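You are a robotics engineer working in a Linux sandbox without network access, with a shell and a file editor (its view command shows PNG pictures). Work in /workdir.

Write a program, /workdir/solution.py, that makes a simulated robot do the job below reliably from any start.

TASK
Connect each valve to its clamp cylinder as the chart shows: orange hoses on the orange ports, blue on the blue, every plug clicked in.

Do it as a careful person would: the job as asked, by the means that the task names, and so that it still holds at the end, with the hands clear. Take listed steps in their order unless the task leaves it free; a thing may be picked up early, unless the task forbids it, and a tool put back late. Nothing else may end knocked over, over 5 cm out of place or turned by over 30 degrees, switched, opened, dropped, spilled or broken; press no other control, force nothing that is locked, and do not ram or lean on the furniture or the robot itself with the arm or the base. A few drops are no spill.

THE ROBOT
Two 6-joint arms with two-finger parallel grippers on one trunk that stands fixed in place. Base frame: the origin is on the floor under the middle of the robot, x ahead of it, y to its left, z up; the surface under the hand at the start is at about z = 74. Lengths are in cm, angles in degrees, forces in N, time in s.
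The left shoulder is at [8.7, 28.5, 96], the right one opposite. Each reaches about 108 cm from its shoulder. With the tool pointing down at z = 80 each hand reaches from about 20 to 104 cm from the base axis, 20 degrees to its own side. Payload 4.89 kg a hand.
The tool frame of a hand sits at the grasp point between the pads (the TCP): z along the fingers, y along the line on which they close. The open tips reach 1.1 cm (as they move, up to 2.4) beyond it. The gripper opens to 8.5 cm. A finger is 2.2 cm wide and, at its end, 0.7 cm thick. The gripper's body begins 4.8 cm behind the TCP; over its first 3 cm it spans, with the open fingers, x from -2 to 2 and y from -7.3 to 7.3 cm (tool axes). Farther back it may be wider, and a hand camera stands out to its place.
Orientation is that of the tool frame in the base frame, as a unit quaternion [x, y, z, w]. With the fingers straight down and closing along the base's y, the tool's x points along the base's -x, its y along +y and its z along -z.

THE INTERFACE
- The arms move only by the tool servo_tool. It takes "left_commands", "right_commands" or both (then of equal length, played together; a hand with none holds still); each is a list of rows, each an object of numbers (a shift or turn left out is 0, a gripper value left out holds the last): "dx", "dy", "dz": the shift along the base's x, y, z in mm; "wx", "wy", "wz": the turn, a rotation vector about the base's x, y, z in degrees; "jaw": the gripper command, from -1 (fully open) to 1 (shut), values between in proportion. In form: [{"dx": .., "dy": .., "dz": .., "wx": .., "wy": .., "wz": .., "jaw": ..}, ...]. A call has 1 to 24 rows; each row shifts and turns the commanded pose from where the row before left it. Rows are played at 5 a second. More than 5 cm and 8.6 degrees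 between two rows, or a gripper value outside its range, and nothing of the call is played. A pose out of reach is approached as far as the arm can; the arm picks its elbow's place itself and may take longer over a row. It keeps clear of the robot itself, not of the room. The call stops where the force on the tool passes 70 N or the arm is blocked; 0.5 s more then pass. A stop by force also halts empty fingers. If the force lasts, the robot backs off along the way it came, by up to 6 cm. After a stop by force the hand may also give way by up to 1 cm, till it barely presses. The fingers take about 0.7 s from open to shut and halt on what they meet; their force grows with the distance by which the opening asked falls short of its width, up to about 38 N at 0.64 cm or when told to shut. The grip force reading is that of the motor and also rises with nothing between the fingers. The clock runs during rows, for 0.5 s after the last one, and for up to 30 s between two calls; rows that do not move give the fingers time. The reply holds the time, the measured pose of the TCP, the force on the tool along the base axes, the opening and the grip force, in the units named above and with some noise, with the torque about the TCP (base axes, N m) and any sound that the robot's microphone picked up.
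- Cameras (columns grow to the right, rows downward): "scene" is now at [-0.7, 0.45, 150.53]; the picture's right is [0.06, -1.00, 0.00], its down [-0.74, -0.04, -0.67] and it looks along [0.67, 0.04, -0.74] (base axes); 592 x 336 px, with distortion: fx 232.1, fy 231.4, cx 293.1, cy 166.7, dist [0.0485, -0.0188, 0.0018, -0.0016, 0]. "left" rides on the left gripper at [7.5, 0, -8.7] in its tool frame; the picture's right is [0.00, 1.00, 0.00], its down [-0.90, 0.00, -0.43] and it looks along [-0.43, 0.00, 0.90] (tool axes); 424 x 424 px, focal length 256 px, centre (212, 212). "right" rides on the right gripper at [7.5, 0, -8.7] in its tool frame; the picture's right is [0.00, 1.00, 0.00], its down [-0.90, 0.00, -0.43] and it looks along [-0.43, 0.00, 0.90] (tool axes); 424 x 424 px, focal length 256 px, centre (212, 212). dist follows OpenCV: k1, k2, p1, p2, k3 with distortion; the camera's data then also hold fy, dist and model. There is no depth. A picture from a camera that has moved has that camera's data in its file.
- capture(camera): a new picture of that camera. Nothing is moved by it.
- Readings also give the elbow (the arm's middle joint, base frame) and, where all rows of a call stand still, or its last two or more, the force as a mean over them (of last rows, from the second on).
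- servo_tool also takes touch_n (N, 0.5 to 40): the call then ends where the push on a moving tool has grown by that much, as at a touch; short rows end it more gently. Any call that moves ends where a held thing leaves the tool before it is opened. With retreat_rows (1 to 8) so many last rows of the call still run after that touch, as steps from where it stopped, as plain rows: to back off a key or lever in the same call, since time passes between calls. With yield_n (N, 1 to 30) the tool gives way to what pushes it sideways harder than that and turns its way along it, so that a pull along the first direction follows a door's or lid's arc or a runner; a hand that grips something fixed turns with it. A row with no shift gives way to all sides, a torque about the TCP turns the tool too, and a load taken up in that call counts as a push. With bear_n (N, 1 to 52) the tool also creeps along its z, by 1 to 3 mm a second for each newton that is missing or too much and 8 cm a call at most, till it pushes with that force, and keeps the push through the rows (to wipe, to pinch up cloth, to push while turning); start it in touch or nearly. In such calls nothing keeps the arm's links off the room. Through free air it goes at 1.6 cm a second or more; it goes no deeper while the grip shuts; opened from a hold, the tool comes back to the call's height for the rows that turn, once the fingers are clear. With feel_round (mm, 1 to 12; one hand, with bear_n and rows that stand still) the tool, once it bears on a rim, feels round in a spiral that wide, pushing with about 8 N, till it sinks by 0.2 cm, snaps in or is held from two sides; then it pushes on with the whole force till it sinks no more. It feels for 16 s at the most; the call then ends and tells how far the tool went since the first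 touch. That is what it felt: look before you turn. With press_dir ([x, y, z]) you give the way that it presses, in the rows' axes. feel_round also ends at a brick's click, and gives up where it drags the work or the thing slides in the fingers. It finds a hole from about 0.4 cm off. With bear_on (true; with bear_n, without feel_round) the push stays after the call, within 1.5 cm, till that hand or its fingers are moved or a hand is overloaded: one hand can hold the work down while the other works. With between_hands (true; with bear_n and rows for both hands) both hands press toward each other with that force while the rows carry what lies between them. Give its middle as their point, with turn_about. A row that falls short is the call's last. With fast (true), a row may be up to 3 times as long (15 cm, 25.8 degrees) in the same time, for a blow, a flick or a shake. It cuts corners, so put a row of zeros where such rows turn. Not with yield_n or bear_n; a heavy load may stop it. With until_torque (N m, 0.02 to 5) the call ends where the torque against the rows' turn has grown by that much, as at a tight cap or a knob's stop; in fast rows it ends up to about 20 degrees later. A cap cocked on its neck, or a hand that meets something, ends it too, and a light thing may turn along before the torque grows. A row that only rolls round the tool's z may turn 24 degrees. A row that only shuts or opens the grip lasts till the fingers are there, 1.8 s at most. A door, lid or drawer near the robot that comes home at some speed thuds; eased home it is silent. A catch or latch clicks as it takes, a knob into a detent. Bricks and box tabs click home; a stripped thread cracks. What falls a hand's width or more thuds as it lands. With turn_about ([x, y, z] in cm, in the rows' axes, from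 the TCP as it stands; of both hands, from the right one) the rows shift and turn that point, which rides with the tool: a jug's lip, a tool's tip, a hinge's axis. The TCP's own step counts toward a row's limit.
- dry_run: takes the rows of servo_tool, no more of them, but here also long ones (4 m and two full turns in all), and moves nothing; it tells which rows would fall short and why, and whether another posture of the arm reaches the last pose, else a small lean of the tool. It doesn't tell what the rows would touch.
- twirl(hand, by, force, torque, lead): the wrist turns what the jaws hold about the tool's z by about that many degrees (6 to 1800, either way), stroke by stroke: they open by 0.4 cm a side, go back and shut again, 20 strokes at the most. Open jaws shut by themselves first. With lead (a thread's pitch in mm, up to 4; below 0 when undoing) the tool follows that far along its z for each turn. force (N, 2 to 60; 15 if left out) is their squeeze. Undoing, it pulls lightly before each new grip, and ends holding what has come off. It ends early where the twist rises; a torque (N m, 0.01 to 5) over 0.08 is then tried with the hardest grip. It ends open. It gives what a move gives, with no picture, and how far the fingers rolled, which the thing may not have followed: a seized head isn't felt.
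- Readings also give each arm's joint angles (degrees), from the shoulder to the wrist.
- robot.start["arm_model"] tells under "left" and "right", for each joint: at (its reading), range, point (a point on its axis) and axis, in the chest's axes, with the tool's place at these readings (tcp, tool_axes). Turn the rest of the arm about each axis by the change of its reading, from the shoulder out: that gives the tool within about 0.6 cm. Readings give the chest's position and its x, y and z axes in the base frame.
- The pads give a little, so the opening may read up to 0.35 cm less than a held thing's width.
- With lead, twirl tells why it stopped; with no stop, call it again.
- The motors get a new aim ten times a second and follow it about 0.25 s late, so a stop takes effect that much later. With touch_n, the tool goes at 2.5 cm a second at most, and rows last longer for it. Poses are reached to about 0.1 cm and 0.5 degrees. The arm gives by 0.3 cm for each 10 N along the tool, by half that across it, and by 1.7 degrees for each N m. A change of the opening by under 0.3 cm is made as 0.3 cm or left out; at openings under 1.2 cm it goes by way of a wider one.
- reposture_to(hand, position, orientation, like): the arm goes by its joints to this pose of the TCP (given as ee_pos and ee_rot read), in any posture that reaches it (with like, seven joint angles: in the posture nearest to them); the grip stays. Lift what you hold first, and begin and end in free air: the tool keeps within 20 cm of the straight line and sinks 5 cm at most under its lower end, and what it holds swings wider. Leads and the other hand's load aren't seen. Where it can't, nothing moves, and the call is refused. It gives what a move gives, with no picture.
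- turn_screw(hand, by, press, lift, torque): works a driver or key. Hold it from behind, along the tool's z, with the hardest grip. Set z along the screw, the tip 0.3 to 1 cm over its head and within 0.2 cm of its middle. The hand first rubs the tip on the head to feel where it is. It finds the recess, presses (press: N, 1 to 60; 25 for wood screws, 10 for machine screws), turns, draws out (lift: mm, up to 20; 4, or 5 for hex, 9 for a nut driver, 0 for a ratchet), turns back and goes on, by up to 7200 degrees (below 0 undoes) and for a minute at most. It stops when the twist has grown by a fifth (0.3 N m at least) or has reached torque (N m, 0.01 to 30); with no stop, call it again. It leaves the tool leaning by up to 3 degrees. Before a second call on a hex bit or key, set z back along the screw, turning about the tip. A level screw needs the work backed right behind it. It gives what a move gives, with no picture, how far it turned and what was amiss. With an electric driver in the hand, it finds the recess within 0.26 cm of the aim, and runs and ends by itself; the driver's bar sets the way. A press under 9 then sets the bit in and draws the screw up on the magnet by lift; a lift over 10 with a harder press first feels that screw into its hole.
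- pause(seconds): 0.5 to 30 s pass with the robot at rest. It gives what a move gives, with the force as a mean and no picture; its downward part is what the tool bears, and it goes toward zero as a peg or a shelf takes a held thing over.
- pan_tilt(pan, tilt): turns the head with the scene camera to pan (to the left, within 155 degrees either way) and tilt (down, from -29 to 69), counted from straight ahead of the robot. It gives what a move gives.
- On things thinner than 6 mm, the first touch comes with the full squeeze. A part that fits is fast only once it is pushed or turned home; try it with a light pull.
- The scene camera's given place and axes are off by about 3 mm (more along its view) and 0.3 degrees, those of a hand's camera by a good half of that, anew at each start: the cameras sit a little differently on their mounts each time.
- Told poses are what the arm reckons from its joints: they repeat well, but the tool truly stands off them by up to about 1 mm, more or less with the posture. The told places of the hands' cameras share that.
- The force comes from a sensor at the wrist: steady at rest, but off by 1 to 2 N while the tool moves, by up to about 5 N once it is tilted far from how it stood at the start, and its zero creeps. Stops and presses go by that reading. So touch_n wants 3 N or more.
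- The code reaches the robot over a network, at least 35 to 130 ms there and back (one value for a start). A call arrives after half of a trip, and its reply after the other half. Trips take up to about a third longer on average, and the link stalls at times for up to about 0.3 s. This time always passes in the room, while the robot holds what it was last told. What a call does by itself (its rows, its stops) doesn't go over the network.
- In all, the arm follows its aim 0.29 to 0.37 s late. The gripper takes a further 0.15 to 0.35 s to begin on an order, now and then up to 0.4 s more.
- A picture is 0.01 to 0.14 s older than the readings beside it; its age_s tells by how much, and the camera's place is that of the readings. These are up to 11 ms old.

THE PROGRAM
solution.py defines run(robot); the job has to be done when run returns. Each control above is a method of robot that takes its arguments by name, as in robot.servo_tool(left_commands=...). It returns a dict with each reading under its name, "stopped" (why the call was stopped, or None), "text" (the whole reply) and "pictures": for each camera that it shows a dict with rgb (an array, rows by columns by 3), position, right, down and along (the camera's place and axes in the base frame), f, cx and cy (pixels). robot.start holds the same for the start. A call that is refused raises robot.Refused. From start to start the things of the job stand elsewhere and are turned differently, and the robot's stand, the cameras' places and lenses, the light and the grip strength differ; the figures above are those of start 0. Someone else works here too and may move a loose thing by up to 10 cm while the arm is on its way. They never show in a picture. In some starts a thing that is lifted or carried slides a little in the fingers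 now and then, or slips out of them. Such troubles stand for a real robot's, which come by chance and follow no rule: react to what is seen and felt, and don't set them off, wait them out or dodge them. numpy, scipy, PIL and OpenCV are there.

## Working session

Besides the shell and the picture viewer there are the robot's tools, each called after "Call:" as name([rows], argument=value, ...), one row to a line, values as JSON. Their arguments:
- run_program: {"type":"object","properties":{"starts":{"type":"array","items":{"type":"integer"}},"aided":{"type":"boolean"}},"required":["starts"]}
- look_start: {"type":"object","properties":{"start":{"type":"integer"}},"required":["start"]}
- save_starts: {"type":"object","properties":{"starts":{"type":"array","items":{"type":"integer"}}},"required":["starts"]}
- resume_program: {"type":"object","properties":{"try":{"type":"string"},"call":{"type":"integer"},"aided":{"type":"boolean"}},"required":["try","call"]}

Start 0 reads:
time_s: 0.0
left_ee_pos: [61.5, 39.31, 109.36]
left_ee_rot: [0.0, 1.0, 0.0, 0.0]
left_wrist_force: [0.0, 0.0, 0.0]
left_torque: [0.0, 0.0, 0.0]
left_finger_gap: 8.52
left_grip_force: 0.0
left_joint angles: [-11.2, 6.8, 0.0, 90.0, 96.8, 90.0, -11.2]
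left_elbow: [11.11, 42.3, 138.19]
right_ee_pos: [62.54, -24.37, 109.47]
right_ee_rot: [0.0, 1.0, 0.0, 0.0]
right_wrist_force: [0.0, 0.0, 0.0]
right_torque: [0.0, 0.0, 0.0]
right_finger_gap: 8.52
right_grip_force: 0.1
right_joint angles: [4.2, 11.8, 0.0, 84.0, 95.8, 90.0, 4.2]
right_elbow: [14.6, -40.7, 137.61]
chest position: [-0.0, -0.01, 95.98]
chest axes: [[1.0, 0.0, 0.0], [0.0, 1.0, 0.0], [0.0, 0.0, 1.0]]
head pan, tilt: [3.3, 47.7]
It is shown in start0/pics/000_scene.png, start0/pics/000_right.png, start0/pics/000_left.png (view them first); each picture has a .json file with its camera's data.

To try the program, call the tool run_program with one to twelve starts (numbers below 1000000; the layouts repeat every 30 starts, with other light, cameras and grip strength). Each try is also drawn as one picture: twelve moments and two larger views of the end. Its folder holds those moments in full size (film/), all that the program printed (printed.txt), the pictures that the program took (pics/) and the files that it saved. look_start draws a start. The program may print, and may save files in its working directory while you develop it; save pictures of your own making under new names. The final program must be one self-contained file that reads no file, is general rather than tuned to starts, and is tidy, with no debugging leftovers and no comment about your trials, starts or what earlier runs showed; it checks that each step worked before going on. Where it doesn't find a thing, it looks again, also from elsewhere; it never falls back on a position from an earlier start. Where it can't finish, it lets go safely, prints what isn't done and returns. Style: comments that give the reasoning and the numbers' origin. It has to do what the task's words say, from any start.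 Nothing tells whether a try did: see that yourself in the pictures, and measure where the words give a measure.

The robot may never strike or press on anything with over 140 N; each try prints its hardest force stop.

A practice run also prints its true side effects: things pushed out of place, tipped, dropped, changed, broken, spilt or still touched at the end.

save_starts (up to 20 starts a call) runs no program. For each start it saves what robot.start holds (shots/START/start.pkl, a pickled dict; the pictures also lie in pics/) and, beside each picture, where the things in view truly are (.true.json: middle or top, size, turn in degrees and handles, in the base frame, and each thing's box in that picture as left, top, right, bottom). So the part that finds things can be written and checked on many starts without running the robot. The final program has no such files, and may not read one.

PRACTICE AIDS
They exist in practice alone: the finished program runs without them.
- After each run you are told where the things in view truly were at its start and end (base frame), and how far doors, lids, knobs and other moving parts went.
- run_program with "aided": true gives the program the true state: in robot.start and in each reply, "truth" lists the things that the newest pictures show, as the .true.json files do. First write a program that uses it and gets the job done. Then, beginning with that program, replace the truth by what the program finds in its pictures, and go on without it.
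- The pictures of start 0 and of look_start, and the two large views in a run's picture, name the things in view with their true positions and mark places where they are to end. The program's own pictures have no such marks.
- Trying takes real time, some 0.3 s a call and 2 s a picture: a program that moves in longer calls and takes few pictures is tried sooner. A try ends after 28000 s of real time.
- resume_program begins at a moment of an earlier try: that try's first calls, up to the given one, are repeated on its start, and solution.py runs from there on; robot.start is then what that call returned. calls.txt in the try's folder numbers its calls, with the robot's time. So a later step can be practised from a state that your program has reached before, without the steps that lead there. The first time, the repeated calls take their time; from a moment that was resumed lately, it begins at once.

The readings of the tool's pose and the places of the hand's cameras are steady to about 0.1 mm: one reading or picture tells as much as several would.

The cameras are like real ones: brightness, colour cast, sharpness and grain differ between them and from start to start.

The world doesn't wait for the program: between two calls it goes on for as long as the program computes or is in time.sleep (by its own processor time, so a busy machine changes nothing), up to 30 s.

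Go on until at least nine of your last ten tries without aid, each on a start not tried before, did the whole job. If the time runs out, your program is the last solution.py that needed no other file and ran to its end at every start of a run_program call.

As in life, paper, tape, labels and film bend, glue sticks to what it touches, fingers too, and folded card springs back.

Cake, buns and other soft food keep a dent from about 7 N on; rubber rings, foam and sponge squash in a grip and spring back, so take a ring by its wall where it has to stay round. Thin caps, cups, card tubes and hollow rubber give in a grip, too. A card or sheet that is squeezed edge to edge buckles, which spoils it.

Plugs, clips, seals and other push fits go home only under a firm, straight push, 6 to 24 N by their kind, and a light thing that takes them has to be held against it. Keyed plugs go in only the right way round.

```bash
cd /workdir; ls -laR . | head -50; cat start0/pics/*.json
```

```text
.:
total 16
drwxr-xr-x  4 agent agent 4096 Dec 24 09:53 .
drwxr-xr-x 22 root  root  4096 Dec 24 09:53 ..
drwxr-xr-x  2 agent agent 4096 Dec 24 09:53 pics
drwxr-xr-x  3 agent agent 4096 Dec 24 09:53 start0

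./pics:
total 8
drwxr-xr-x 2 agent agent 4096 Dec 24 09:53 .
drwxr-xr-x 4 agent agent 4096 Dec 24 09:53 ..

./start0:
total 12
drwxr-xr-x 3 agent agent 4096 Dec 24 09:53 .
drwxr-xr-x 4 agent agent 4096 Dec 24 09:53 ..
drwxr-xr-x 2 agent agent 4096 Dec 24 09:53 pics

./start0/pics:
total 840
drwxr-xr-x 2 agent agent   4096 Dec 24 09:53 .
drwxr-xr-x 3 agent agent   4096 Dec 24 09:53 ..
-rw-r--r-- 1 agent agent    194 Jan  1  1970 000_left.json
-rw-r--r-- 1 agent agent 254127 Jan  1  1970 000_left.png
-rw-r--r-- 1 agent agent    195 Jan  1  1970 000_right.json
-rw-r--r-- 1 agent agent 296752 Jan  1  1970 000_right.png
-rw-r--r-- 1 agent agent    272 Jan  1  1970 000_scene.json
-rw-r--r-- 1 agent agent 281412 Jan  1  1970 000_scene.png
{"position": [53.96, 39.33, 118.12], "right": [-0.0007, 1.0, -0.0009], "down": [0.9032, 0.001, 0.4292], "along": [0.4292, -0.0005, -0.9032], "f": 255.5, "cx": 212.0, "cy": 212.0, "age_s": 0.042}{"position": [55.02, -24.37, 118.19], "right": [-0.0007, 1.0, -0.0009], "down": [0.9031, 0.001, 0.4294], "along": [0.4294, -0.0006, -0.9031], "f": 255.5, "cx": 212.0, "cy": 212.0, "age_s": 0.039}{"position": [-0.7, 0.45, 150.53], "right": [0.0569, -0.9984, 0.0], "down": [-0.7381, -0.042, -0.6734], "along": [0.6723, 0.0383, -0.7393], "f": 232.1, "cx": 293.1, "cy": 166.7, "fy": 231.4, "dist": [0.0485, -0.0188, 0.0018, -0.0016, 0], "model": "radial", "age_s": 0.044}
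```

View /workdir/start0/pics/000_scene.png

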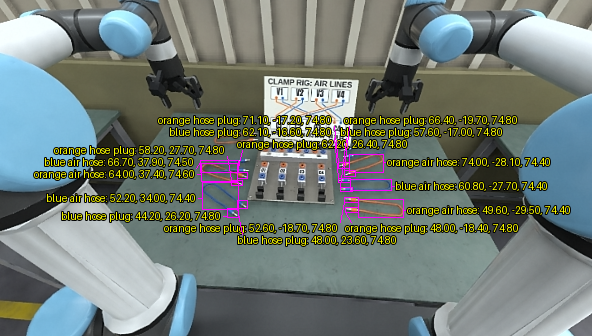

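View /workdir/start0/pics/000_right.png

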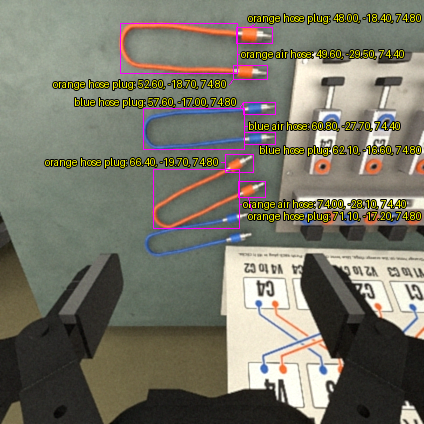

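View /workdir/start0/pics/000_left.png

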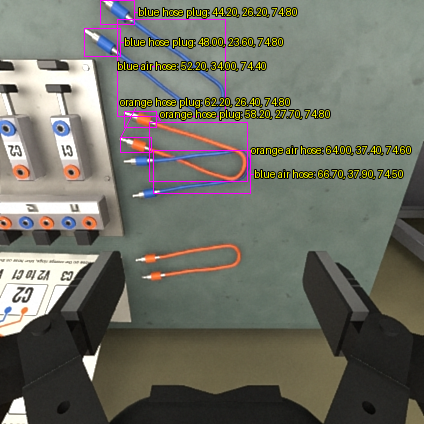

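Call:
save_starts(starts=[0,1,2,3,4,5,6,7,8,9,10,11,12,13,14,15,16,17,18,19])

```text
shots/0: start.pkl, pics/000_scene.true.json, pics/000_right.true.json, pics/000_left.true.json
shots/1: start.pkl, pics/000_scene.true.json, pics/000_right.true.json, pics/000_left.true.json
shots/2: start.pkl, pics/000_scene.true.json, pics/000_right.true.json, pics/000_left.true.json
shots/3: start.pkl, pics/000_scene.true.json, pics/000_right.true.json, pics/000_left.true.json
shots/4: start.pkl, pics/000_scene.true.json, pics/000_right.true.json, pics/000_left.true.json
shots/5: start.pkl, pics/000_scene.true.json, pics/000_right.true.json, pics/000_left.true.json
shots/6: start.pkl, pics/000_scene.true.json, pics/000_right.true.json, pics/000_left.true.json
shots/7: start.pkl, pics/000_scene.true.json, pics/000_right.true.json, pics/000_left.true.json
shots/8: start.pkl, pics/000_scene.true.json, pics/000_right.true.json, pics/000_left.true.json
shots/9: start.pkl, pics/000_scene.true.json, pics/000_right.true.json, pics/000_left.true.json
shots/10: start.pkl, pics/000_scene.true.json, pics/000_right.true.json, pics/000_left.true.json
shots/11: start.pkl, pics/000_scene.true.json, pics/000_right.true.json, pics/000_left.true.json
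shots/12: start.pkl, pics/000_scene.true.json, pics/000_right.true.json, pics/000_left.true.json
shots/13: start.pkl, pics/000_scene.true.json, pics/000_right.true.json, pics/000_left.true.json
shots/14: start.pkl, pics/000_scene.true.json, pics/000_right.true.json, pics/000_left.true.json
shots/15: start.pkl, pics/000_scene.true.json, pics/000_right.true.json, pics/000_left.true.json
shots/16: start.pkl, pics/000_scene.true.json, pics/000_right.true.json, pics/000_left.true.json
shots/17: start.pkl, pics/000_scene.true.json, pics/000_right.true.json, pics/000_left.true.json
shots/18: start.pkl, pics/000_scene.true.json, pics/000_right.true.json, pics/000_left.true.json
shots/19: start.pkl, pics/000_scene.true.json, pics/000_right.true.json, pics/000_left.true.json
```

```bash
cd /workdir; ls -R shots | head -30; cat shots/0/pics/*.true.json; nproc; free -g; python3 -c "import cv2,scipy,numpy,sys;print(cv2.__version__,scipy.__version__,numpy.__version__,sys.version)"; pip list 2>/dev/null
```

```text
shots:
0
1
10
11
12
13
14
15
16
17
18
19
2
3
4
5
6
7
8
9

shots/0:
pics
start.pkl

shots/0/pics:
000_left.json
000_left.png
000_left.true.json
{"time_s": 0.0, "things": [{"name": "orange air hose", "centre": [49.6, -29.5, 74.4], "corners": [[47.9, -20.7, 74.8], [47.2, -36.3, 74.3], [51.1, -36.6, 74.3], [52.4, -21.0, 74.8]], "top_z": 74.8}, {"name": "orange hose plug", "centre": [48.0, -18.4, 74.8], "size": [1.6, 1.6, 5.0], "yaw": -4.0, "tilt": 90, "foot_top_z": [74.0, 75.6]}, {"name": "orange hose plug", "centre": [52.6, -18.7, 74.8], "size": [1.6, 1.6, 5.0], "yaw": -4.0, "tilt": 90, "foot_top_z": [74.0, 75.6]}, {"name": "blue air hose", "centre": [52.2, 34.0, 74.4], "corners": [[54.5, 40.9, 74.3], [45.4, 28.1, 74.8], [49.3, 25.5, 74.8], [57.6, 38.6, 74.3]], "top_z": 74.8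, "box": [117, 19, 225, 116]}, {"name": "blue hose plug", "centre": [44.2, 26.2, 74.8], "size": [1.6, 1.6, 5.0], "yaw": 146.0, "tilt": 90, "foot_top_z": [74.0, 75.6], "box": [100, 0, 134, 24]}, {"name": "blue hose plug", "centre": [48.0, 23.6, 74.8], "size": [1.6, 1.6, 5.0], "yaw": 146.0, "tilt": 90, "foot_top_z": [74.0, 75.6], "box": [84, 28, 120, 56]}, {"name": "orange air hose", "centre": [64.0, 37.4, 74.6], "corners": [[64.4, 44.6, 75.0], [59.0, 29.9, 74.8], [63.0, 28.6, 74.8], [68.1, 43.3, 74.8]], "top_z": 75.0, "box": [149, 122, 247, 181]}, {"name": "orange hose plug", "centre": [58.2, 27.7, 74.8], "size": [1.6, 1.6, 5.0], "yaw": 160.0, "tilt": 90, "foot_top_z": [74.0, 75.6], "box": [124, 111, 156, 127]}, {"name": "orange hose plug", "centre": [62.2, 26.4, 74.8], "size": [1.6, 1.6, 5.0], "yaw": 159.0, "tilt": 90, "foot_top_z": [74.0, 75.6], "box": [120, 137, 151, 152]}, {"name": "blue air hose", "centre": [60.8, -27.7, 74.4], "corners": [[62.3, -18.9, 74.8], [57.7, -19.3, 74.8], [59.5, -34.7, 74.3], [63.4, -34.6, 74.3]], "top_z": 74.8}, {"name": "blue hose plug", "centre": [57.6, -17.0, 74.8], "size": [1.6, 1.6, 5.0], "yaw": 5.0, "tilt": 90, "foot_top_z": [74.0, 75.6]}, {"name": "blue hose plug", "centre": [62.1, -16.6, 74.8], "size": [1.6, 1.6, 5.0], "yaw": 5.0, "tilt": 90, "foot_top_z": [74.0, 75.6]}, {"name": "orange air hose", "centre": [74.0, -28.1, 74.4], "corners": [[72.1, -19.3, 74.8], [67.5, -21.7, 74.8], [75.5, -35.1, 74.3], [79.0, -33.3, 74.3]], "top_z": 74.8}, {"name": "orange hose plug", "centre": [66.4, -19.7, 74.8], "size": [1.6, 1.6, 5.0], "yaw": 30.0, "tilt": 90, "foot_top_z": [74.0, 75.6]}, {"name": "orange hose plug", "centre": [71.1, -17.2, 74.8], "size": [1.6, 1.6, 5.0], "yaw": 27.0, "tilt": 90, "foot_top_z": [74.0, 75.6]}, {"name": "blue air hose",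 "centre": [66.7, 37.9, 74.5], "corners": [[67.8, 44.9, 74.3], [63.9, 44.6, 74.3], [65.0, 29.0, 75.0], [70.7, 29.6, 74.8]], "top_z": 75.1, "box": [153, 150, 250, 193]}]}{"time_s": 0.0, "things": [{"name": "orange air hose", "centre": [49.6, -29.5, 74.4], "corners": [[47.9, -20.7, 74.8], [47.2, -36.3, 74.3], [51.1, -36.6, 74.3], [52.4, -21.0, 74.8]], "top_z": 74.8, "box": [120, 23, 237, 73]}, {"name": "orange hose plug", "centre": [48.0, -18.4, 74.8], "size": [1.6, 1.6, 5.0], "yaw": -4.0, "tilt": 90, "foot_top_z": [74.0, 75.6], "box": [236, 27, 272, 43]}, {"name": "orange hose plug", "centre": [52.6, -18.7, 74.8], "size": [1.6, 1.6, 5.0], "yaw": -4.0, "tilt": 90, "foot_top_z": [74.0, 75.6], "box": [233, 65, 267, 79]}, {"name": "blue air hose", "centre": [52.2, 34.0, 74.4], "corners": [[54.5, 40.9, 74.3], [45.4, 28.1, 74.8], [49.3, 25.5, 74.8], [57.6, 38.6, 74.3]], "top_z": 74.8}, {"name": "blue hose plug", "centre": [44.2, 26.2, 74.8], "size": [1.6, 1.6, 5.0], "yaw": 146.0, "tilt": 90, "foot_top_z": [74.0, 75.6]}, {"name": "blue hose plug", "centre": [48.0, 23.6, 74.8], "size": [1.6, 1.6, 5.0], "yaw": 146.0, "tilt": 90, "foot_top_z": [74.0, 75.6]}, {"name": "orange air hose", "centre": [64.0, 37.4, 74.6], "corners": [[64.4, 44.6, 75.0], [59.0, 29.9, 74.8], [63.0, 28.6, 74.8], [68.1, 43.3, 74.8]], "top_z": 75.0}, {"name": "orange hose plug", "centre": [58.2, 27.7, 74.8], "size": [1.6, 1.6, 5.0], "yaw": 160.0, "tilt": 90, "foot_top_z": [74.0, 75.6]}, {"name": "orange hose plug", "centre": [62.2, 26.4, 74.8], "size": [1.6, 1.6, 5.0], "yaw": 159.0, "tilt": 90, "foot_top_z": [74.0, 75.6]}, {"name": "blue air hose", "centre": [60.8, -27.7, 74.4], "corners": [[62.3, -18.9, 74.8], [57.7, -19.3, 74.8], [59.5, -34.7, 74.3], [63.4, -34.6, 74.3]], "top_z": 74.8, "box": [143, 108, 244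, 149]}, {"name": "blue hose plug", "centre": [57.6, -17.0, 74.8], "size": [1.6, 1.6, 5.0], "yaw": 5.0, "tilt": 90, "foot_top_z": [74.0, 75.6], "box": [243, 102, 275, 114]}, {"name": "blue hose plug", "centre": [62.1, -16.6, 74.8], "size": [1.6, 1.6, 5.0], "yaw": 5.0, "tilt": 90, "foot_top_z": [74.0, 75.6], "box": [244, 132, 275, 144]}, {"name": "orange air hose", "centre": [74.0, -28.1, 74.4], "corners": [[72.1, -19.3, 74.8], [67.5, -21.7, 74.8], [75.5, -35.1, 74.3], [79.0, -33.3, 74.3]], "top_z": 74.8, "box": [153, 169, 239, 228]}, {"name": "orange hose plug", "centre": [66.4, -19.7, 74.8], "size": [1.6, 1.6, 5.0], "yaw": 30.0, "tilt": 90, "foot_top_z": [74.0, 75.6], "box": [225, 154, 253, 172]}, {"name": "orange hose plug", "centre": [71.1, -17.2, 74.8], "size": [1.6, 1.6, 5.0], "yaw": 27.0, "tilt": 90, "foot_top_z": [74.0, 75.6], "box": [238, 181, 265, 197]}, {"name": "blue air hose", "centre": [66.7, 37.9, 74.5], "corners": [[67.8, 44.9, 74.3], [63.9, 44.6, 74.3], [65.0, 29.0, 75.0], [70.7, 29.6, 74.8]], "top_z": 75.1}]}{"time_s": 0.0, "things": [{"name": "orange air hose", "centre": [49.6, -29.5, 74.4], "corners": [[47.9, -20.7, 74.8], [47.2, -36.3, 74.3], [51.1, -36.6, 74.3], [52.4, -21.0, 74.8]], "top_z": 74.8, "box": [358, 199, 403, 217]}, {"name": "orange hose plug", "centre": [48.0, -18.4, 74.8], "size": [1.6, 1.6, 5.0], "yaw": -4.0, "tilt": 90, "foot_top_z": [74.0, 75.6], "box": [345, 207, 358, 212]}, {"name": "orange hose plug", "centre": [52.6, -18.7, 74.8], "size": [1.6, 1.6, 5.0], "yaw": -4.0, "tilt": 90, "foot_top_z": [74.0, 75.6], "box": [344, 197, 358, 202]}, {"name": "blue air hose", "centre": [52.2, 34.0, 74.4], "corners": [[54.5, 40.9, 74.3], [45.4, 28.1, 74.8], [49.3, 25.5, 74.8], [57.6, 38.6, 74.3]], "top_z": 74.8, "box": [202, 182, 238, 209]}, {"name":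 "blue hose plug", "centre": [44.2, 26.2, 74.8], "size": [1.6, 1.6, 5.0], "yaw": 146.0, "tilt": 90, "foot_top_z": [74.0, 75.6], "box": [227, 208, 238, 217]}, {"name": "blue hose plug", "centre": [48.0, 23.6, 74.8], "size": [1.6, 1.6, 5.0], "yaw": 146.0, "tilt": 90, "foot_top_z": [74.0, 75.6], "box": [237, 200, 247, 208]}, {"name": "orange air hose", "centre": [64.0, 37.4, 74.6], "corners": [[64.4, 44.6, 75.0], [59.0, 29.9, 74.8], [63.0, 28.6, 74.8], [68.1, 43.3, 74.8]], "top_z": 75.0, "box": [201, 163, 237, 181]}, {"name": "orange hose plug", "centre": [58.2, 27.7, 74.8], "size": [1.6, 1.6, 5.0], "yaw": 160.0, "tilt": 90, "foot_top_z": [74.0, 75.6], "box": [231, 180, 242, 185]}, {"name": "orange hose plug", "centre": [62.2, 26.4, 74.8], "size": [1.6, 1.6, 5.0], "yaw": 159.0, "tilt": 90, "foot_top_z": [74.0, 75.6], "box": [237, 172, 247, 178]}, {"name": "blue air hose", "centre": [60.8, -27.7, 74.4], "corners": [[62.3, -18.9, 74.8], [57.7, -19.3, 74.8], [59.5, -34.7, 74.3], [63.4, -34.6, 74.3]], "top_z": 74.8, "box": [350, 179, 391, 190]}, {"name": "blue hose plug", "centre": [57.6, -17.0, 74.8], "size": [1.6, 1.6, 5.0], "yaw": 5.0, "tilt": 90, "foot_top_z": [74.0, 75.6], "box": [340, 187, 352, 191]}, {"name": "blue hose plug", "centre": [62.1, -16.6, 74.8], "size": [1.6, 1.6, 5.0], "yaw": 5.0, "tilt": 90, "foot_top_z": [74.0, 75.6], "box": [338, 178, 350, 182]}, {"name": "orange air hose", "centre": [74.0, -28.1, 74.4], "corners": [[72.1, -19.3, 74.8], [67.5, -21.7, 74.8], [75.5, -35.1, 74.3], [79.0, -33.3, 74.3]], "top_z": 74.8, "box": [349, 154, 383, 172]}, {"name": "orange hose plug", "centre": [66.4, -19.7, 74.8], "size": [1.6, 1.6, 5.0], "yaw": 30.0, "tilt": 90, "foot_top_z": [74.0, 75.6], "box": [344, 170, 355, 176]}, {"name": "orange hose plug", "centre": [71.1, -17.2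, 74.8], "size": [1.6, 1.6, 5.0], "yaw": 27.0, "tilt": 90, "foot_top_z": [74.0, 75.6], "box": [338, 162, 349, 168]}, {"name": "blue air hose", "centre": [66.7, 37.9, 74.5], "corners": [[67.8, 44.9, 74.3], [63.9, 44.6, 74.3], [65.0, 29.0, 75.0], [70.7, 29.6, 74.8]], "top_z": 75.1, "box": [200, 160, 238, 172]}]}2
               total        used        free      shared  buff/cache   available
Mem:               3           0           3           0           0           3
Swap:              0           0           0
4.12.0 1.16.1 2.3.5 3.13.15 (main, Aug  5 2026, 12:25:43) [GCC 15.3.0]
```

Call:
save_starts(starts=[20,21,22,23,24,25,26,27,28,29])

```text
shots/20: start.pkl, pics/000_scene.true.json, pics/000_right.true.json, pics/000_left.true.json
shots/21: start.pkl, pics/000_scene.true.json, pics/000_right.true.json, pics/000_left.true.json
shots/22: start.pkl, pics/000_scene.true.json, pics/000_right.true.json, pics/000_left.true.json
shots/23: start.pkl, pics/000_scene.true.json, pics/000_right.true.json, pics/000_left.true.json
shots/24: start.pkl, pics/000_scene.true.json, pics/000_right.true.json, pics/000_left.true.json
shots/25: start.pkl, pics/000_scene.true.json, pics/000_right.true.json, pics/000_left.true.json
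shots/26: start.pkl, pics/000_scene.true.json, pics/000_right.true.json, pics/000_left.true.json
shots/27: start.pkl, pics/000_scene.true.json, pics/000_right.true.json, pics/000_left.true.json
shots/28: start.pkl, pics/000_scene.true.json, pics/000_right.true.json, pics/000_left.true.json
shots/29: start.pkl, pics/000_scene.true.json, pics/000_right.true.json, pics/000_left.true.json
```

```bash
cd /workdir; mkdir -p v; cat > show.py <<'E'
import pickle,cv2,numpy as np,sys
s=pickle.load(open('shots/0/start.pkl','rb'))
for k,v in s.items():
    if k!='pictures': print(k, v)
for k,p in s['pictures'].items():
    print(k,{a:(b if a!='rgb' else b.shape) for a,b in p.items()})
im=s['pictures']['scene']['rgb'][:,:,::-1]
cv2.imwrite('v/a.png',cv2.resize(im[50:250,170:430],None,fx=5,fy=5,interpolation=cv2.INTER_CUBIC))
cv2.imwrite('v/b.png',cv2.resize(np.hstack([s['pictures']['left']['rgb'][::-1,::-1,::-1],s['pictures']['right']['rgb'][::-1,::-1,::-1]]),None,fx=2,fy=2,interpolation=cv2.INTER_CUBIC))
E
python3 show.py
```

```text
stopped None
text time_s: 0.0
left_ee_pos: [61.5, 39.31, 109.36]
left_ee_rot: [0.0, 1.0, 0.0, 0.0]
left_wrist_force: [0.0, 0.0, 0.0]
left_torque: [0.0, 0.0, 0.0]
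left_finger_gap: 8.52
left_grip_force: 0.0
left_joint angles: [-11.2, 6.8, 0.0, 90.0, 96.8, 90.0, -11.2]
left_elbow: [11.11, 42.3, 138.19]
right_ee_pos: [62.54, -24.37, 109.47]
right_ee_rot: [0.0, 1.0, 0.0, 0.0]
right_wrist_force: [0.0, 0.0, 0.0]
right_torque: [0.0, 0.0, 0.0]
right_finger_gap: 8.52
right_grip_force: 0.1
right_joint angles: [4.2, 11.8, 0.0, 84.0, 95.8, 90.0, 4.2]
right_elbow: [14.6, -40.7, 137.61]
chest position: [-0.0, -0.01, 95.98]
chest axes: [[1.0, 0.0, 0.0], [0.0, 1.0, 0.0], [0.0, 0.0, 1.0]]
head pan, tilt: [3.3, 47.7]
time_s 0.0
left_ee_pos [61.5, 39.31, 109.36]
left_ee_rot [0.0, 1.0, 0.0, 0.0]
left_wrist_force [0.0, 0.0, 0.0]
left_torque [0.0, 0.0, 0.0]
left_finger_gap 8.52
left_grip_force 0.0
left_joint angles [-11.2, 6.8, 0.0, 90.0, 96.8, 90.0, -11.2]
left_elbow [11.11, 42.3, 138.19]
right_ee_pos [62.54, -24.37, 109.47]
right_ee_rot [0.0, 1.0, 0.0, 0.0]
right_wrist_force [0.0, 0.0, 0.0]
right_torque [0.0, 0.0, 0.0]
right_finger_gap 8.52
right_grip_force 0.1
right_joint angles [4.2, 11.8, 0.0, 84.0, 95.8, 90.0, 4.2]
right_elbow [14.6, -40.7, 137.61]
chest position [-0.0, -0.01, 95.98]
chest axes [[1.0, 0.0, 0.0], [0.0, 1.0, 0.0], [0.0, 0.0, 1.0]]
head pan, tilt [3.3, 47.7]
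arm_model {'left': {'at': [-11.19, 6.79, 0.0, 90.02, 96.78, 90.0, -11.18], 'range': [[-170.0, 170.0], [-95.0, 112.0], [0.0, 0.0], [2.0, 164.0], [-66.0, 273.0], [-170.0, 170.0], [-175.0, 175.0]], 'point': [[6.0, 42.0, 0.0], [8.68, 28.46, 0.0], [8.68, 28.46, 0.0], [11.07, 42.29, 42.2], [49.25, 49.84, 37.55], [51.71, 37.38, 37.55], [61.52, 39.32, 27.55]], 'axis': [[0.0, 0.0, -1.0], [-0.194, 0.981, 0.0], [0.0, 0.0, 0.0], [-0.194, 0.981, 0.0], [0.194, -0.981, 0.0], [0.981, 0.194, -0.0005], [0.0005, 0.0001, 1.0]], 'slides': [False, False, False, False, False, False, False], 'tcp': [61.51, 39.32, 13.34], 'tool_axes': [[-1.0, -0.0001, 0.0005], [-0.0001, 1.0, -0.0001], [-0.0005, -0.0001, -1.0]]}, 'right': {'at': [4.24, 11.79, 0.0, 83.97, 95.75, 90.0, 4.24], 'range': [[-170.0, 170.0], [-95.0, 112.0], [0.0, 0.0], [2.0, 164.0], [-66.0, 273.0], [-170.0, 170.0], [-175.0, 175.0]], 'point': [[6.0, -42.0, 0.0], [4.98, -28.24, 0.0], [4.98, -28.24, 0.0], [14.61, -40.66, 41.6], [53.51, -37.77, 37.66], [52.57, -25.11, 37.66], [62.54, -24.37, 27.66]], 'axis': [[0.0, 0.0, 1.0], [-0.074, 0.9973, 0.0], [0.0, 0.0, 0.0], [-0.074, 0.9973, 0.0], [0.074, -0.9973, 0.0], [-0.9973, -0.074, 0.0003], [-0.0003, 0.0, -1.0]], 'slides': [False, False, False, False, False, False, False], 'tcp': [62.53, -24.37, 13.45], 'tool_axes': [[-1.0, -0.0001, 0.0003], [-0.0001, 1.0, 0.0], [-0.0003, 0.0, -1.0]]}}
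scene {'position': array([ -0.7 ,   0.45, 150.53]), 'right': array([ 0.0569, -0.9984,  0.    ]), 'down': array([-0.7381, -0.042 , -0.6734]), 'along': array([ 0.6723,  0.0383, -0.7393]), 'f': 232.1, 'cx': 293.1, 'cy': 166.7, 'fy': 231.4, 'dist': array([ 0.0485, -0.0188,  0.0018, -0.0016,  0.    ]), 'model': 'radial', 'age_s': 0.044, 'rgb': (336, 592, 3)}
right {'position': array([ 55.02, -24.37, 118.19]), 'right': array([-7.e-04,  1.e+00, -9.e-04]), 'down': array([0.9031, 0.001 , 0.4294]), 'along': array([ 4.294e-01, -6.000e-04, -9.031e-01]), 'f': 255.5, 'cx': 212.0, 'cy': 212.0, 'age_s': 0.039, 'rgb': (424, 424, 3)}
left {'position': array([ 53.96,  39.33, 118.12]), 'right': array([-7.e-04,  1.e+00, -9.e-04]), 'down': array([0.9032, 0.001 , 0.4292]), 'along': array([ 4.292e-01, -5.000e-04, -9.032e-01]), 'f': 255.5, 'cx': 212.0, 'cy': 212.0, 'age_s': 0.042, 'rgb': (424, 424, 3)}
```

View /workdir/v/a.png

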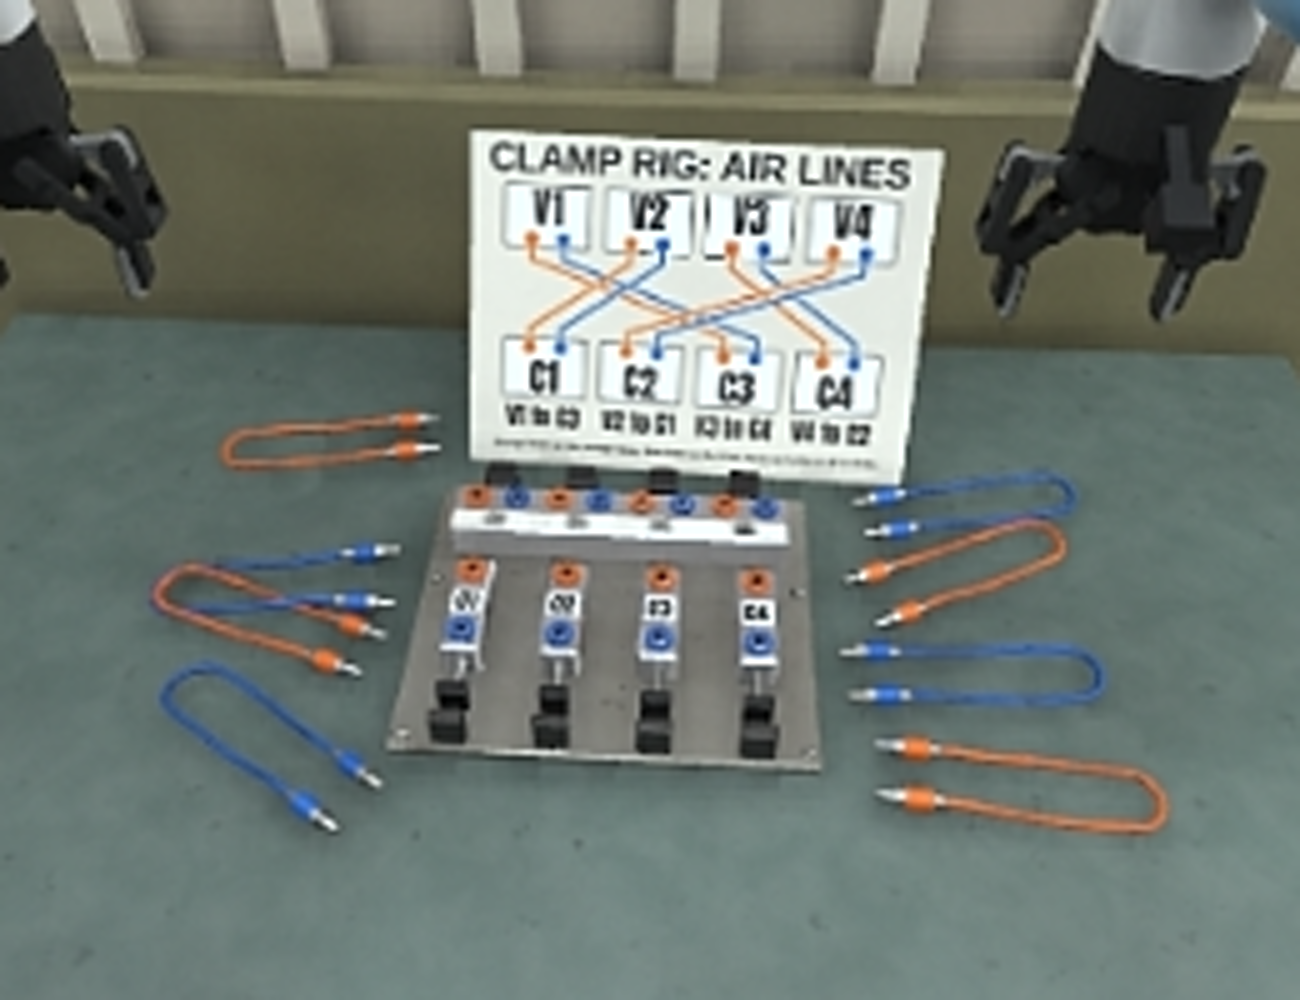

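View /workdir/v/b.png

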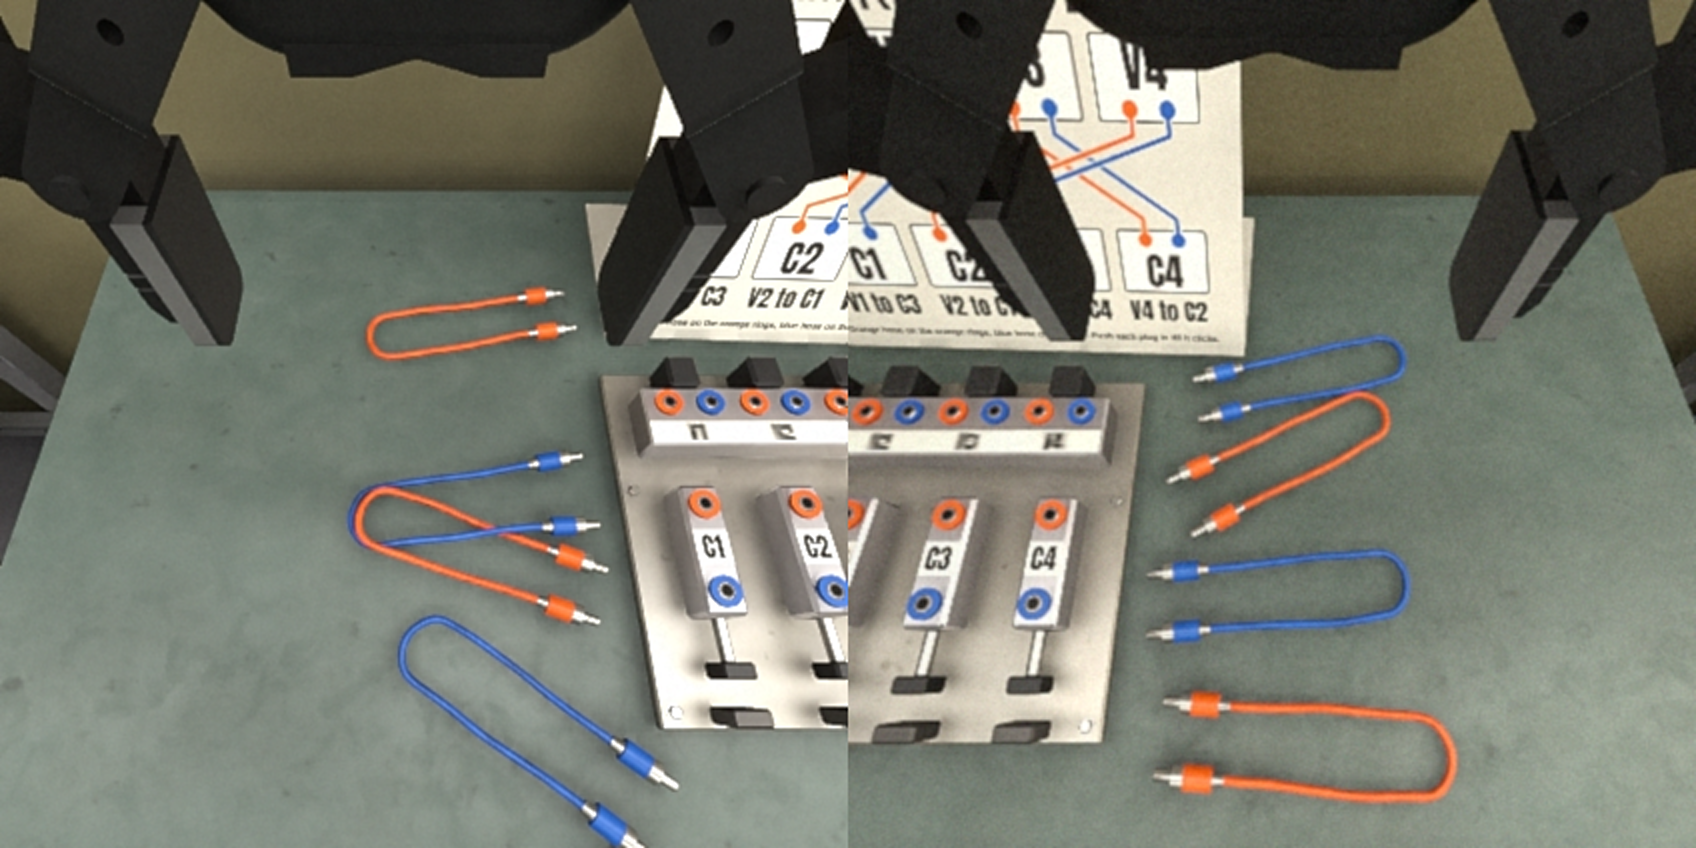

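```bash
cd /workdir; cat > show2.py <<'E'
import pickle,cv2,numpy as np,sys
for g in range(3):
    ims=[]
    for i in range(g*10,g*10+10):
        s=pickle.load(open(f'shots/{i}/start.pkl','rb'))
        im=s['pictures']['scene']['rgb'][:,:,::-1]
        print(i,im.shape,s['pictures']['scene']['position'],s['head pan, tilt'],s['left_ee_pos'],s['right_ee_pos'],s['chest position'],s['pictures']['scene']['f'],s['pictures']['left']['f'])
        c=cv2.resize(im[40:260,150:450],None,fx=2,fy=2,interpolation=cv2.INTER_CUBIC)
        cv2.putText(c,str(i),(5,25),0,1,(0,255,255),2)
        ims.append(c)
    ims+= [ims[0]*0]*2
    cv2.imwrite(f'v/g{g}.png',np.vstack([np.hstack(ims[r*3:r*3+3]) for r in range(4)]))
E
python3 show2.py
```

```text
0 (336, 592, 3) [ -0.7    0.45 150.53] [3.3, 47.7] [61.5, 39.31, 109.36] [62.54, -24.37, 109.47] [-0.0, -0.01, 95.98] 232.1 255.5
1 (336, 592, 3) [ -1.    -0.83 150.12] [-6.2, 50.6] [63.21, 19.18, 107.68] [61.5, -23.63, 102.05] [-0.02, -0.0, 96.0] 253.4 255.5
2 (336, 592, 3) [ -0.89  -0.57 150.26] [-4.2, 49.7] [65.91, 37.74, 105.32] [63.52, -26.52, 108.2] [-0.0, 0.01, 96.0] 221.2 255.5
3 (336, 592, 3) [ -1.23  -0.85 149.83] [-6.6, 52.9] [53.12, 17.94, 109.73] [61.55, -23.81, 101.19] [0.01, -0.0, 96.0] 216.0 255.5
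4 (336, 592, 3) [ -0.76  -0.41 150.44] [-3.0, 48.4] [52.93, 18.53, 108.63] [53.7, -25.64, 102.54] [0.02, 0.0, 96.0] 257.0 255.5
5 (336, 592, 3) [-8.7000e-01 -9.0000e-02  1.5028e+02] [-0.7, 49.6] [63.43, 31.2, 108.33] [62.99, -22.05, 106.57] [0.01, 0.0, 96.0] 211.1 255.5
6 (336, 592, 3) [ -0.91  -0.52 150.23] [-3.8, 49.9] [64.1, 23.3, 106.16] [57.27, -25.5, 104.35] [0.02, -0.0, 96.0] 260.4 255.5
7 (336, 592, 3) [ -0.93  -0.83 150.23] [-6.2, 49.9] [57.85, 30.6, 101.7] [62.23, -19.78, 109.48] [-0.01, 0.01, 96.0] 212.1 255.5
8 (336, 592, 3) [ -0.86  -0.4  150.3 ] [-2.9, 49.4] [52.8, 18.85, 105.55] [67.04, -39.6, 109.5] [-0.01, 0.01, 96.0] 229.2 255.5
9 (336, 592, 3) [ -1.17   1.16 149.95] [8.9, 52.0] [57.18, 31.87, 99.71] [55.39, -8.57, 108.03] [-0.01, -0.0, 96.01] 277.8 255.5
10 (336, 592, 3) [ -1.21  -1.02 149.88] [-7.9, 52.5] [57.17, 22.56, 109.67] [62.87, -22.45, 107.97] [-0.0, 0.01, 96.0] 214.6 255.5
11 (336, 592, 3) [-9.7000e-01  2.0000e-02  1.5012e+02] [0.2, 50.7] [57.43, 30.08, 101.72] [54.3, -13.89, 102.28] [0.01, -0.02, 96.0] 242.1 255.5
12 (336, 592, 3) [ -1.09  -0.74 150.  ] [-5.7, 51.6] [53.91, 15.44, 101.86] [63.38, -32.07, 102.92] [-0.01, -0.0, 96.0] 255.6 255.5
13 (336, 592, 3) [ -0.81  -0.49 150.37] [-3.6, 48.8] [53.24, 31.32, 108.3] [62.3, -28.81, 102.92] [-0.0, 0.02, 96.01] 249.1 255.5
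14 (336, 592, 3) [-9.3000e-01 -1.0000e-02  1.5016e+02] [-0.1, 50.4] [57.55, 28.77, 110.16] [55.36, -8.77, 100.9] [-0.01, 0.01, 96.0] 211.4 255.5
15 (336, 592, 3) [-1.2600e+00  4.0000e-02  1.4973e+02] [0.3, 53.7] [52.58, 19.55, 108.33] [54.13, -26.14, 105.23] [0.0, 0.0, 95.98] 219.7 255.5
16 (336, 592, 3) [ -0.62  -0.51 150.67] [-3.6, 46.7] [58.93, 25.82, 107.1] [54.29, -13.82, 108.26] [-0.0, 0.0, 96.01] 266.1 255.5
17 (336, 592, 3) [ -1.    -0.28 150.07] [-2.1, 51.0] [55.43, 27.98, 110.57] [62.35, -26.39, 109.22] [-0.01, 0.0, 96.02] 260.8 255.5
18 (336, 592, 3) [ -0.92  -0.49 150.21] [-3.6, 50.1] [62.8, 34.32, 104.95] [66.26, -23.0, 103.6] [0.01, -0.0, 95.97] 231.6 255.5
19 (336, 592, 3) [ -0.82   0.95 150.42] [7.0, 48.4] [55.11, 23.92, 108.16] [54.97, -10.99, 109.67] [-0.0, 0.01, 96.01] 233.8 255.5
20 (336, 592, 3) [ -1.03   0.89 150.1 ] [6.7, 50.8] [59.4, 33.73, 110.13] [55.17, -10.03, 102.31] [0.01, -0.0, 96.02] 226.8 255.5
21 (336, 592, 3) [ -0.94   0.46 150.17] [3.4, 50.3] [57.93, 25.79, 107.81] [52.68, -19.13, 100.99] [0.01, -0.01, 95.98] 278.0 255.5
22 (336, 592, 3) [-8.5000e-01  1.0000e-01  1.5029e+02] [0.7, 49.5] [63.49, 26.46, 106.39] [71.64, -28.14, 100.46] [0.01, -0.01, 96.0] 249.9 255.5
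23 (336, 592, 3) [ -0.82  -0.24 150.35] [-1.8, 49.0] [53.74, 15.94, 109.84] [69.5, -35.99, 103.02] [0.01, 0.02, 96.01] 237.5 255.5
24 (336, 592, 3) [ -1.2    0.92 149.87] [7.1, 52.6] [54.25, 33.08, 110.52] [68.62, -22.94, 100.39] [0.01, 0.01, 96.01] 234.7 255.5
25 (336, 592, 3) [ -1.1   -1.01 150.02] [-7.7, 51.4] [65.01, 29.36, 106.11] [62.17, -21.99, 106.29] [0.02, 0.01, 96.0] 270.7 255.5
26 (336, 592, 3) [ -0.94   0.66 150.2 ] [4.9, 50.1] [51.99, 20.87, 106.38] [54.19, -14.44, 103.26] [-0.01, -0.02, 95.99] 247.9 255.5
27 (336, 592, 3) [ -1.09   0.41 149.97] [3.1, 51.9] [62.4, 35.35, 108.71] [55.32, -8.98, 108.81] [-0.0, -0.0, 96.0] 219.0 255.5
28 (336, 592, 3) [-1.1000e+00 -9.0000e-02  1.4994e+02] [-0.7, 52.1] [60.91, 24.54, 107.51] [61.92, -19.67, 103.33] [0.0, -0.0, 95.99] 251.7 255.5
29 (336, 592, 3) [ -0.72   0.92 150.57] [6.7, 47.3] [67.98, 43.58, 103.23] [53.51, -16.64, 104.84] [0.0, 0.01, 96.0] 276.1 255.5
```

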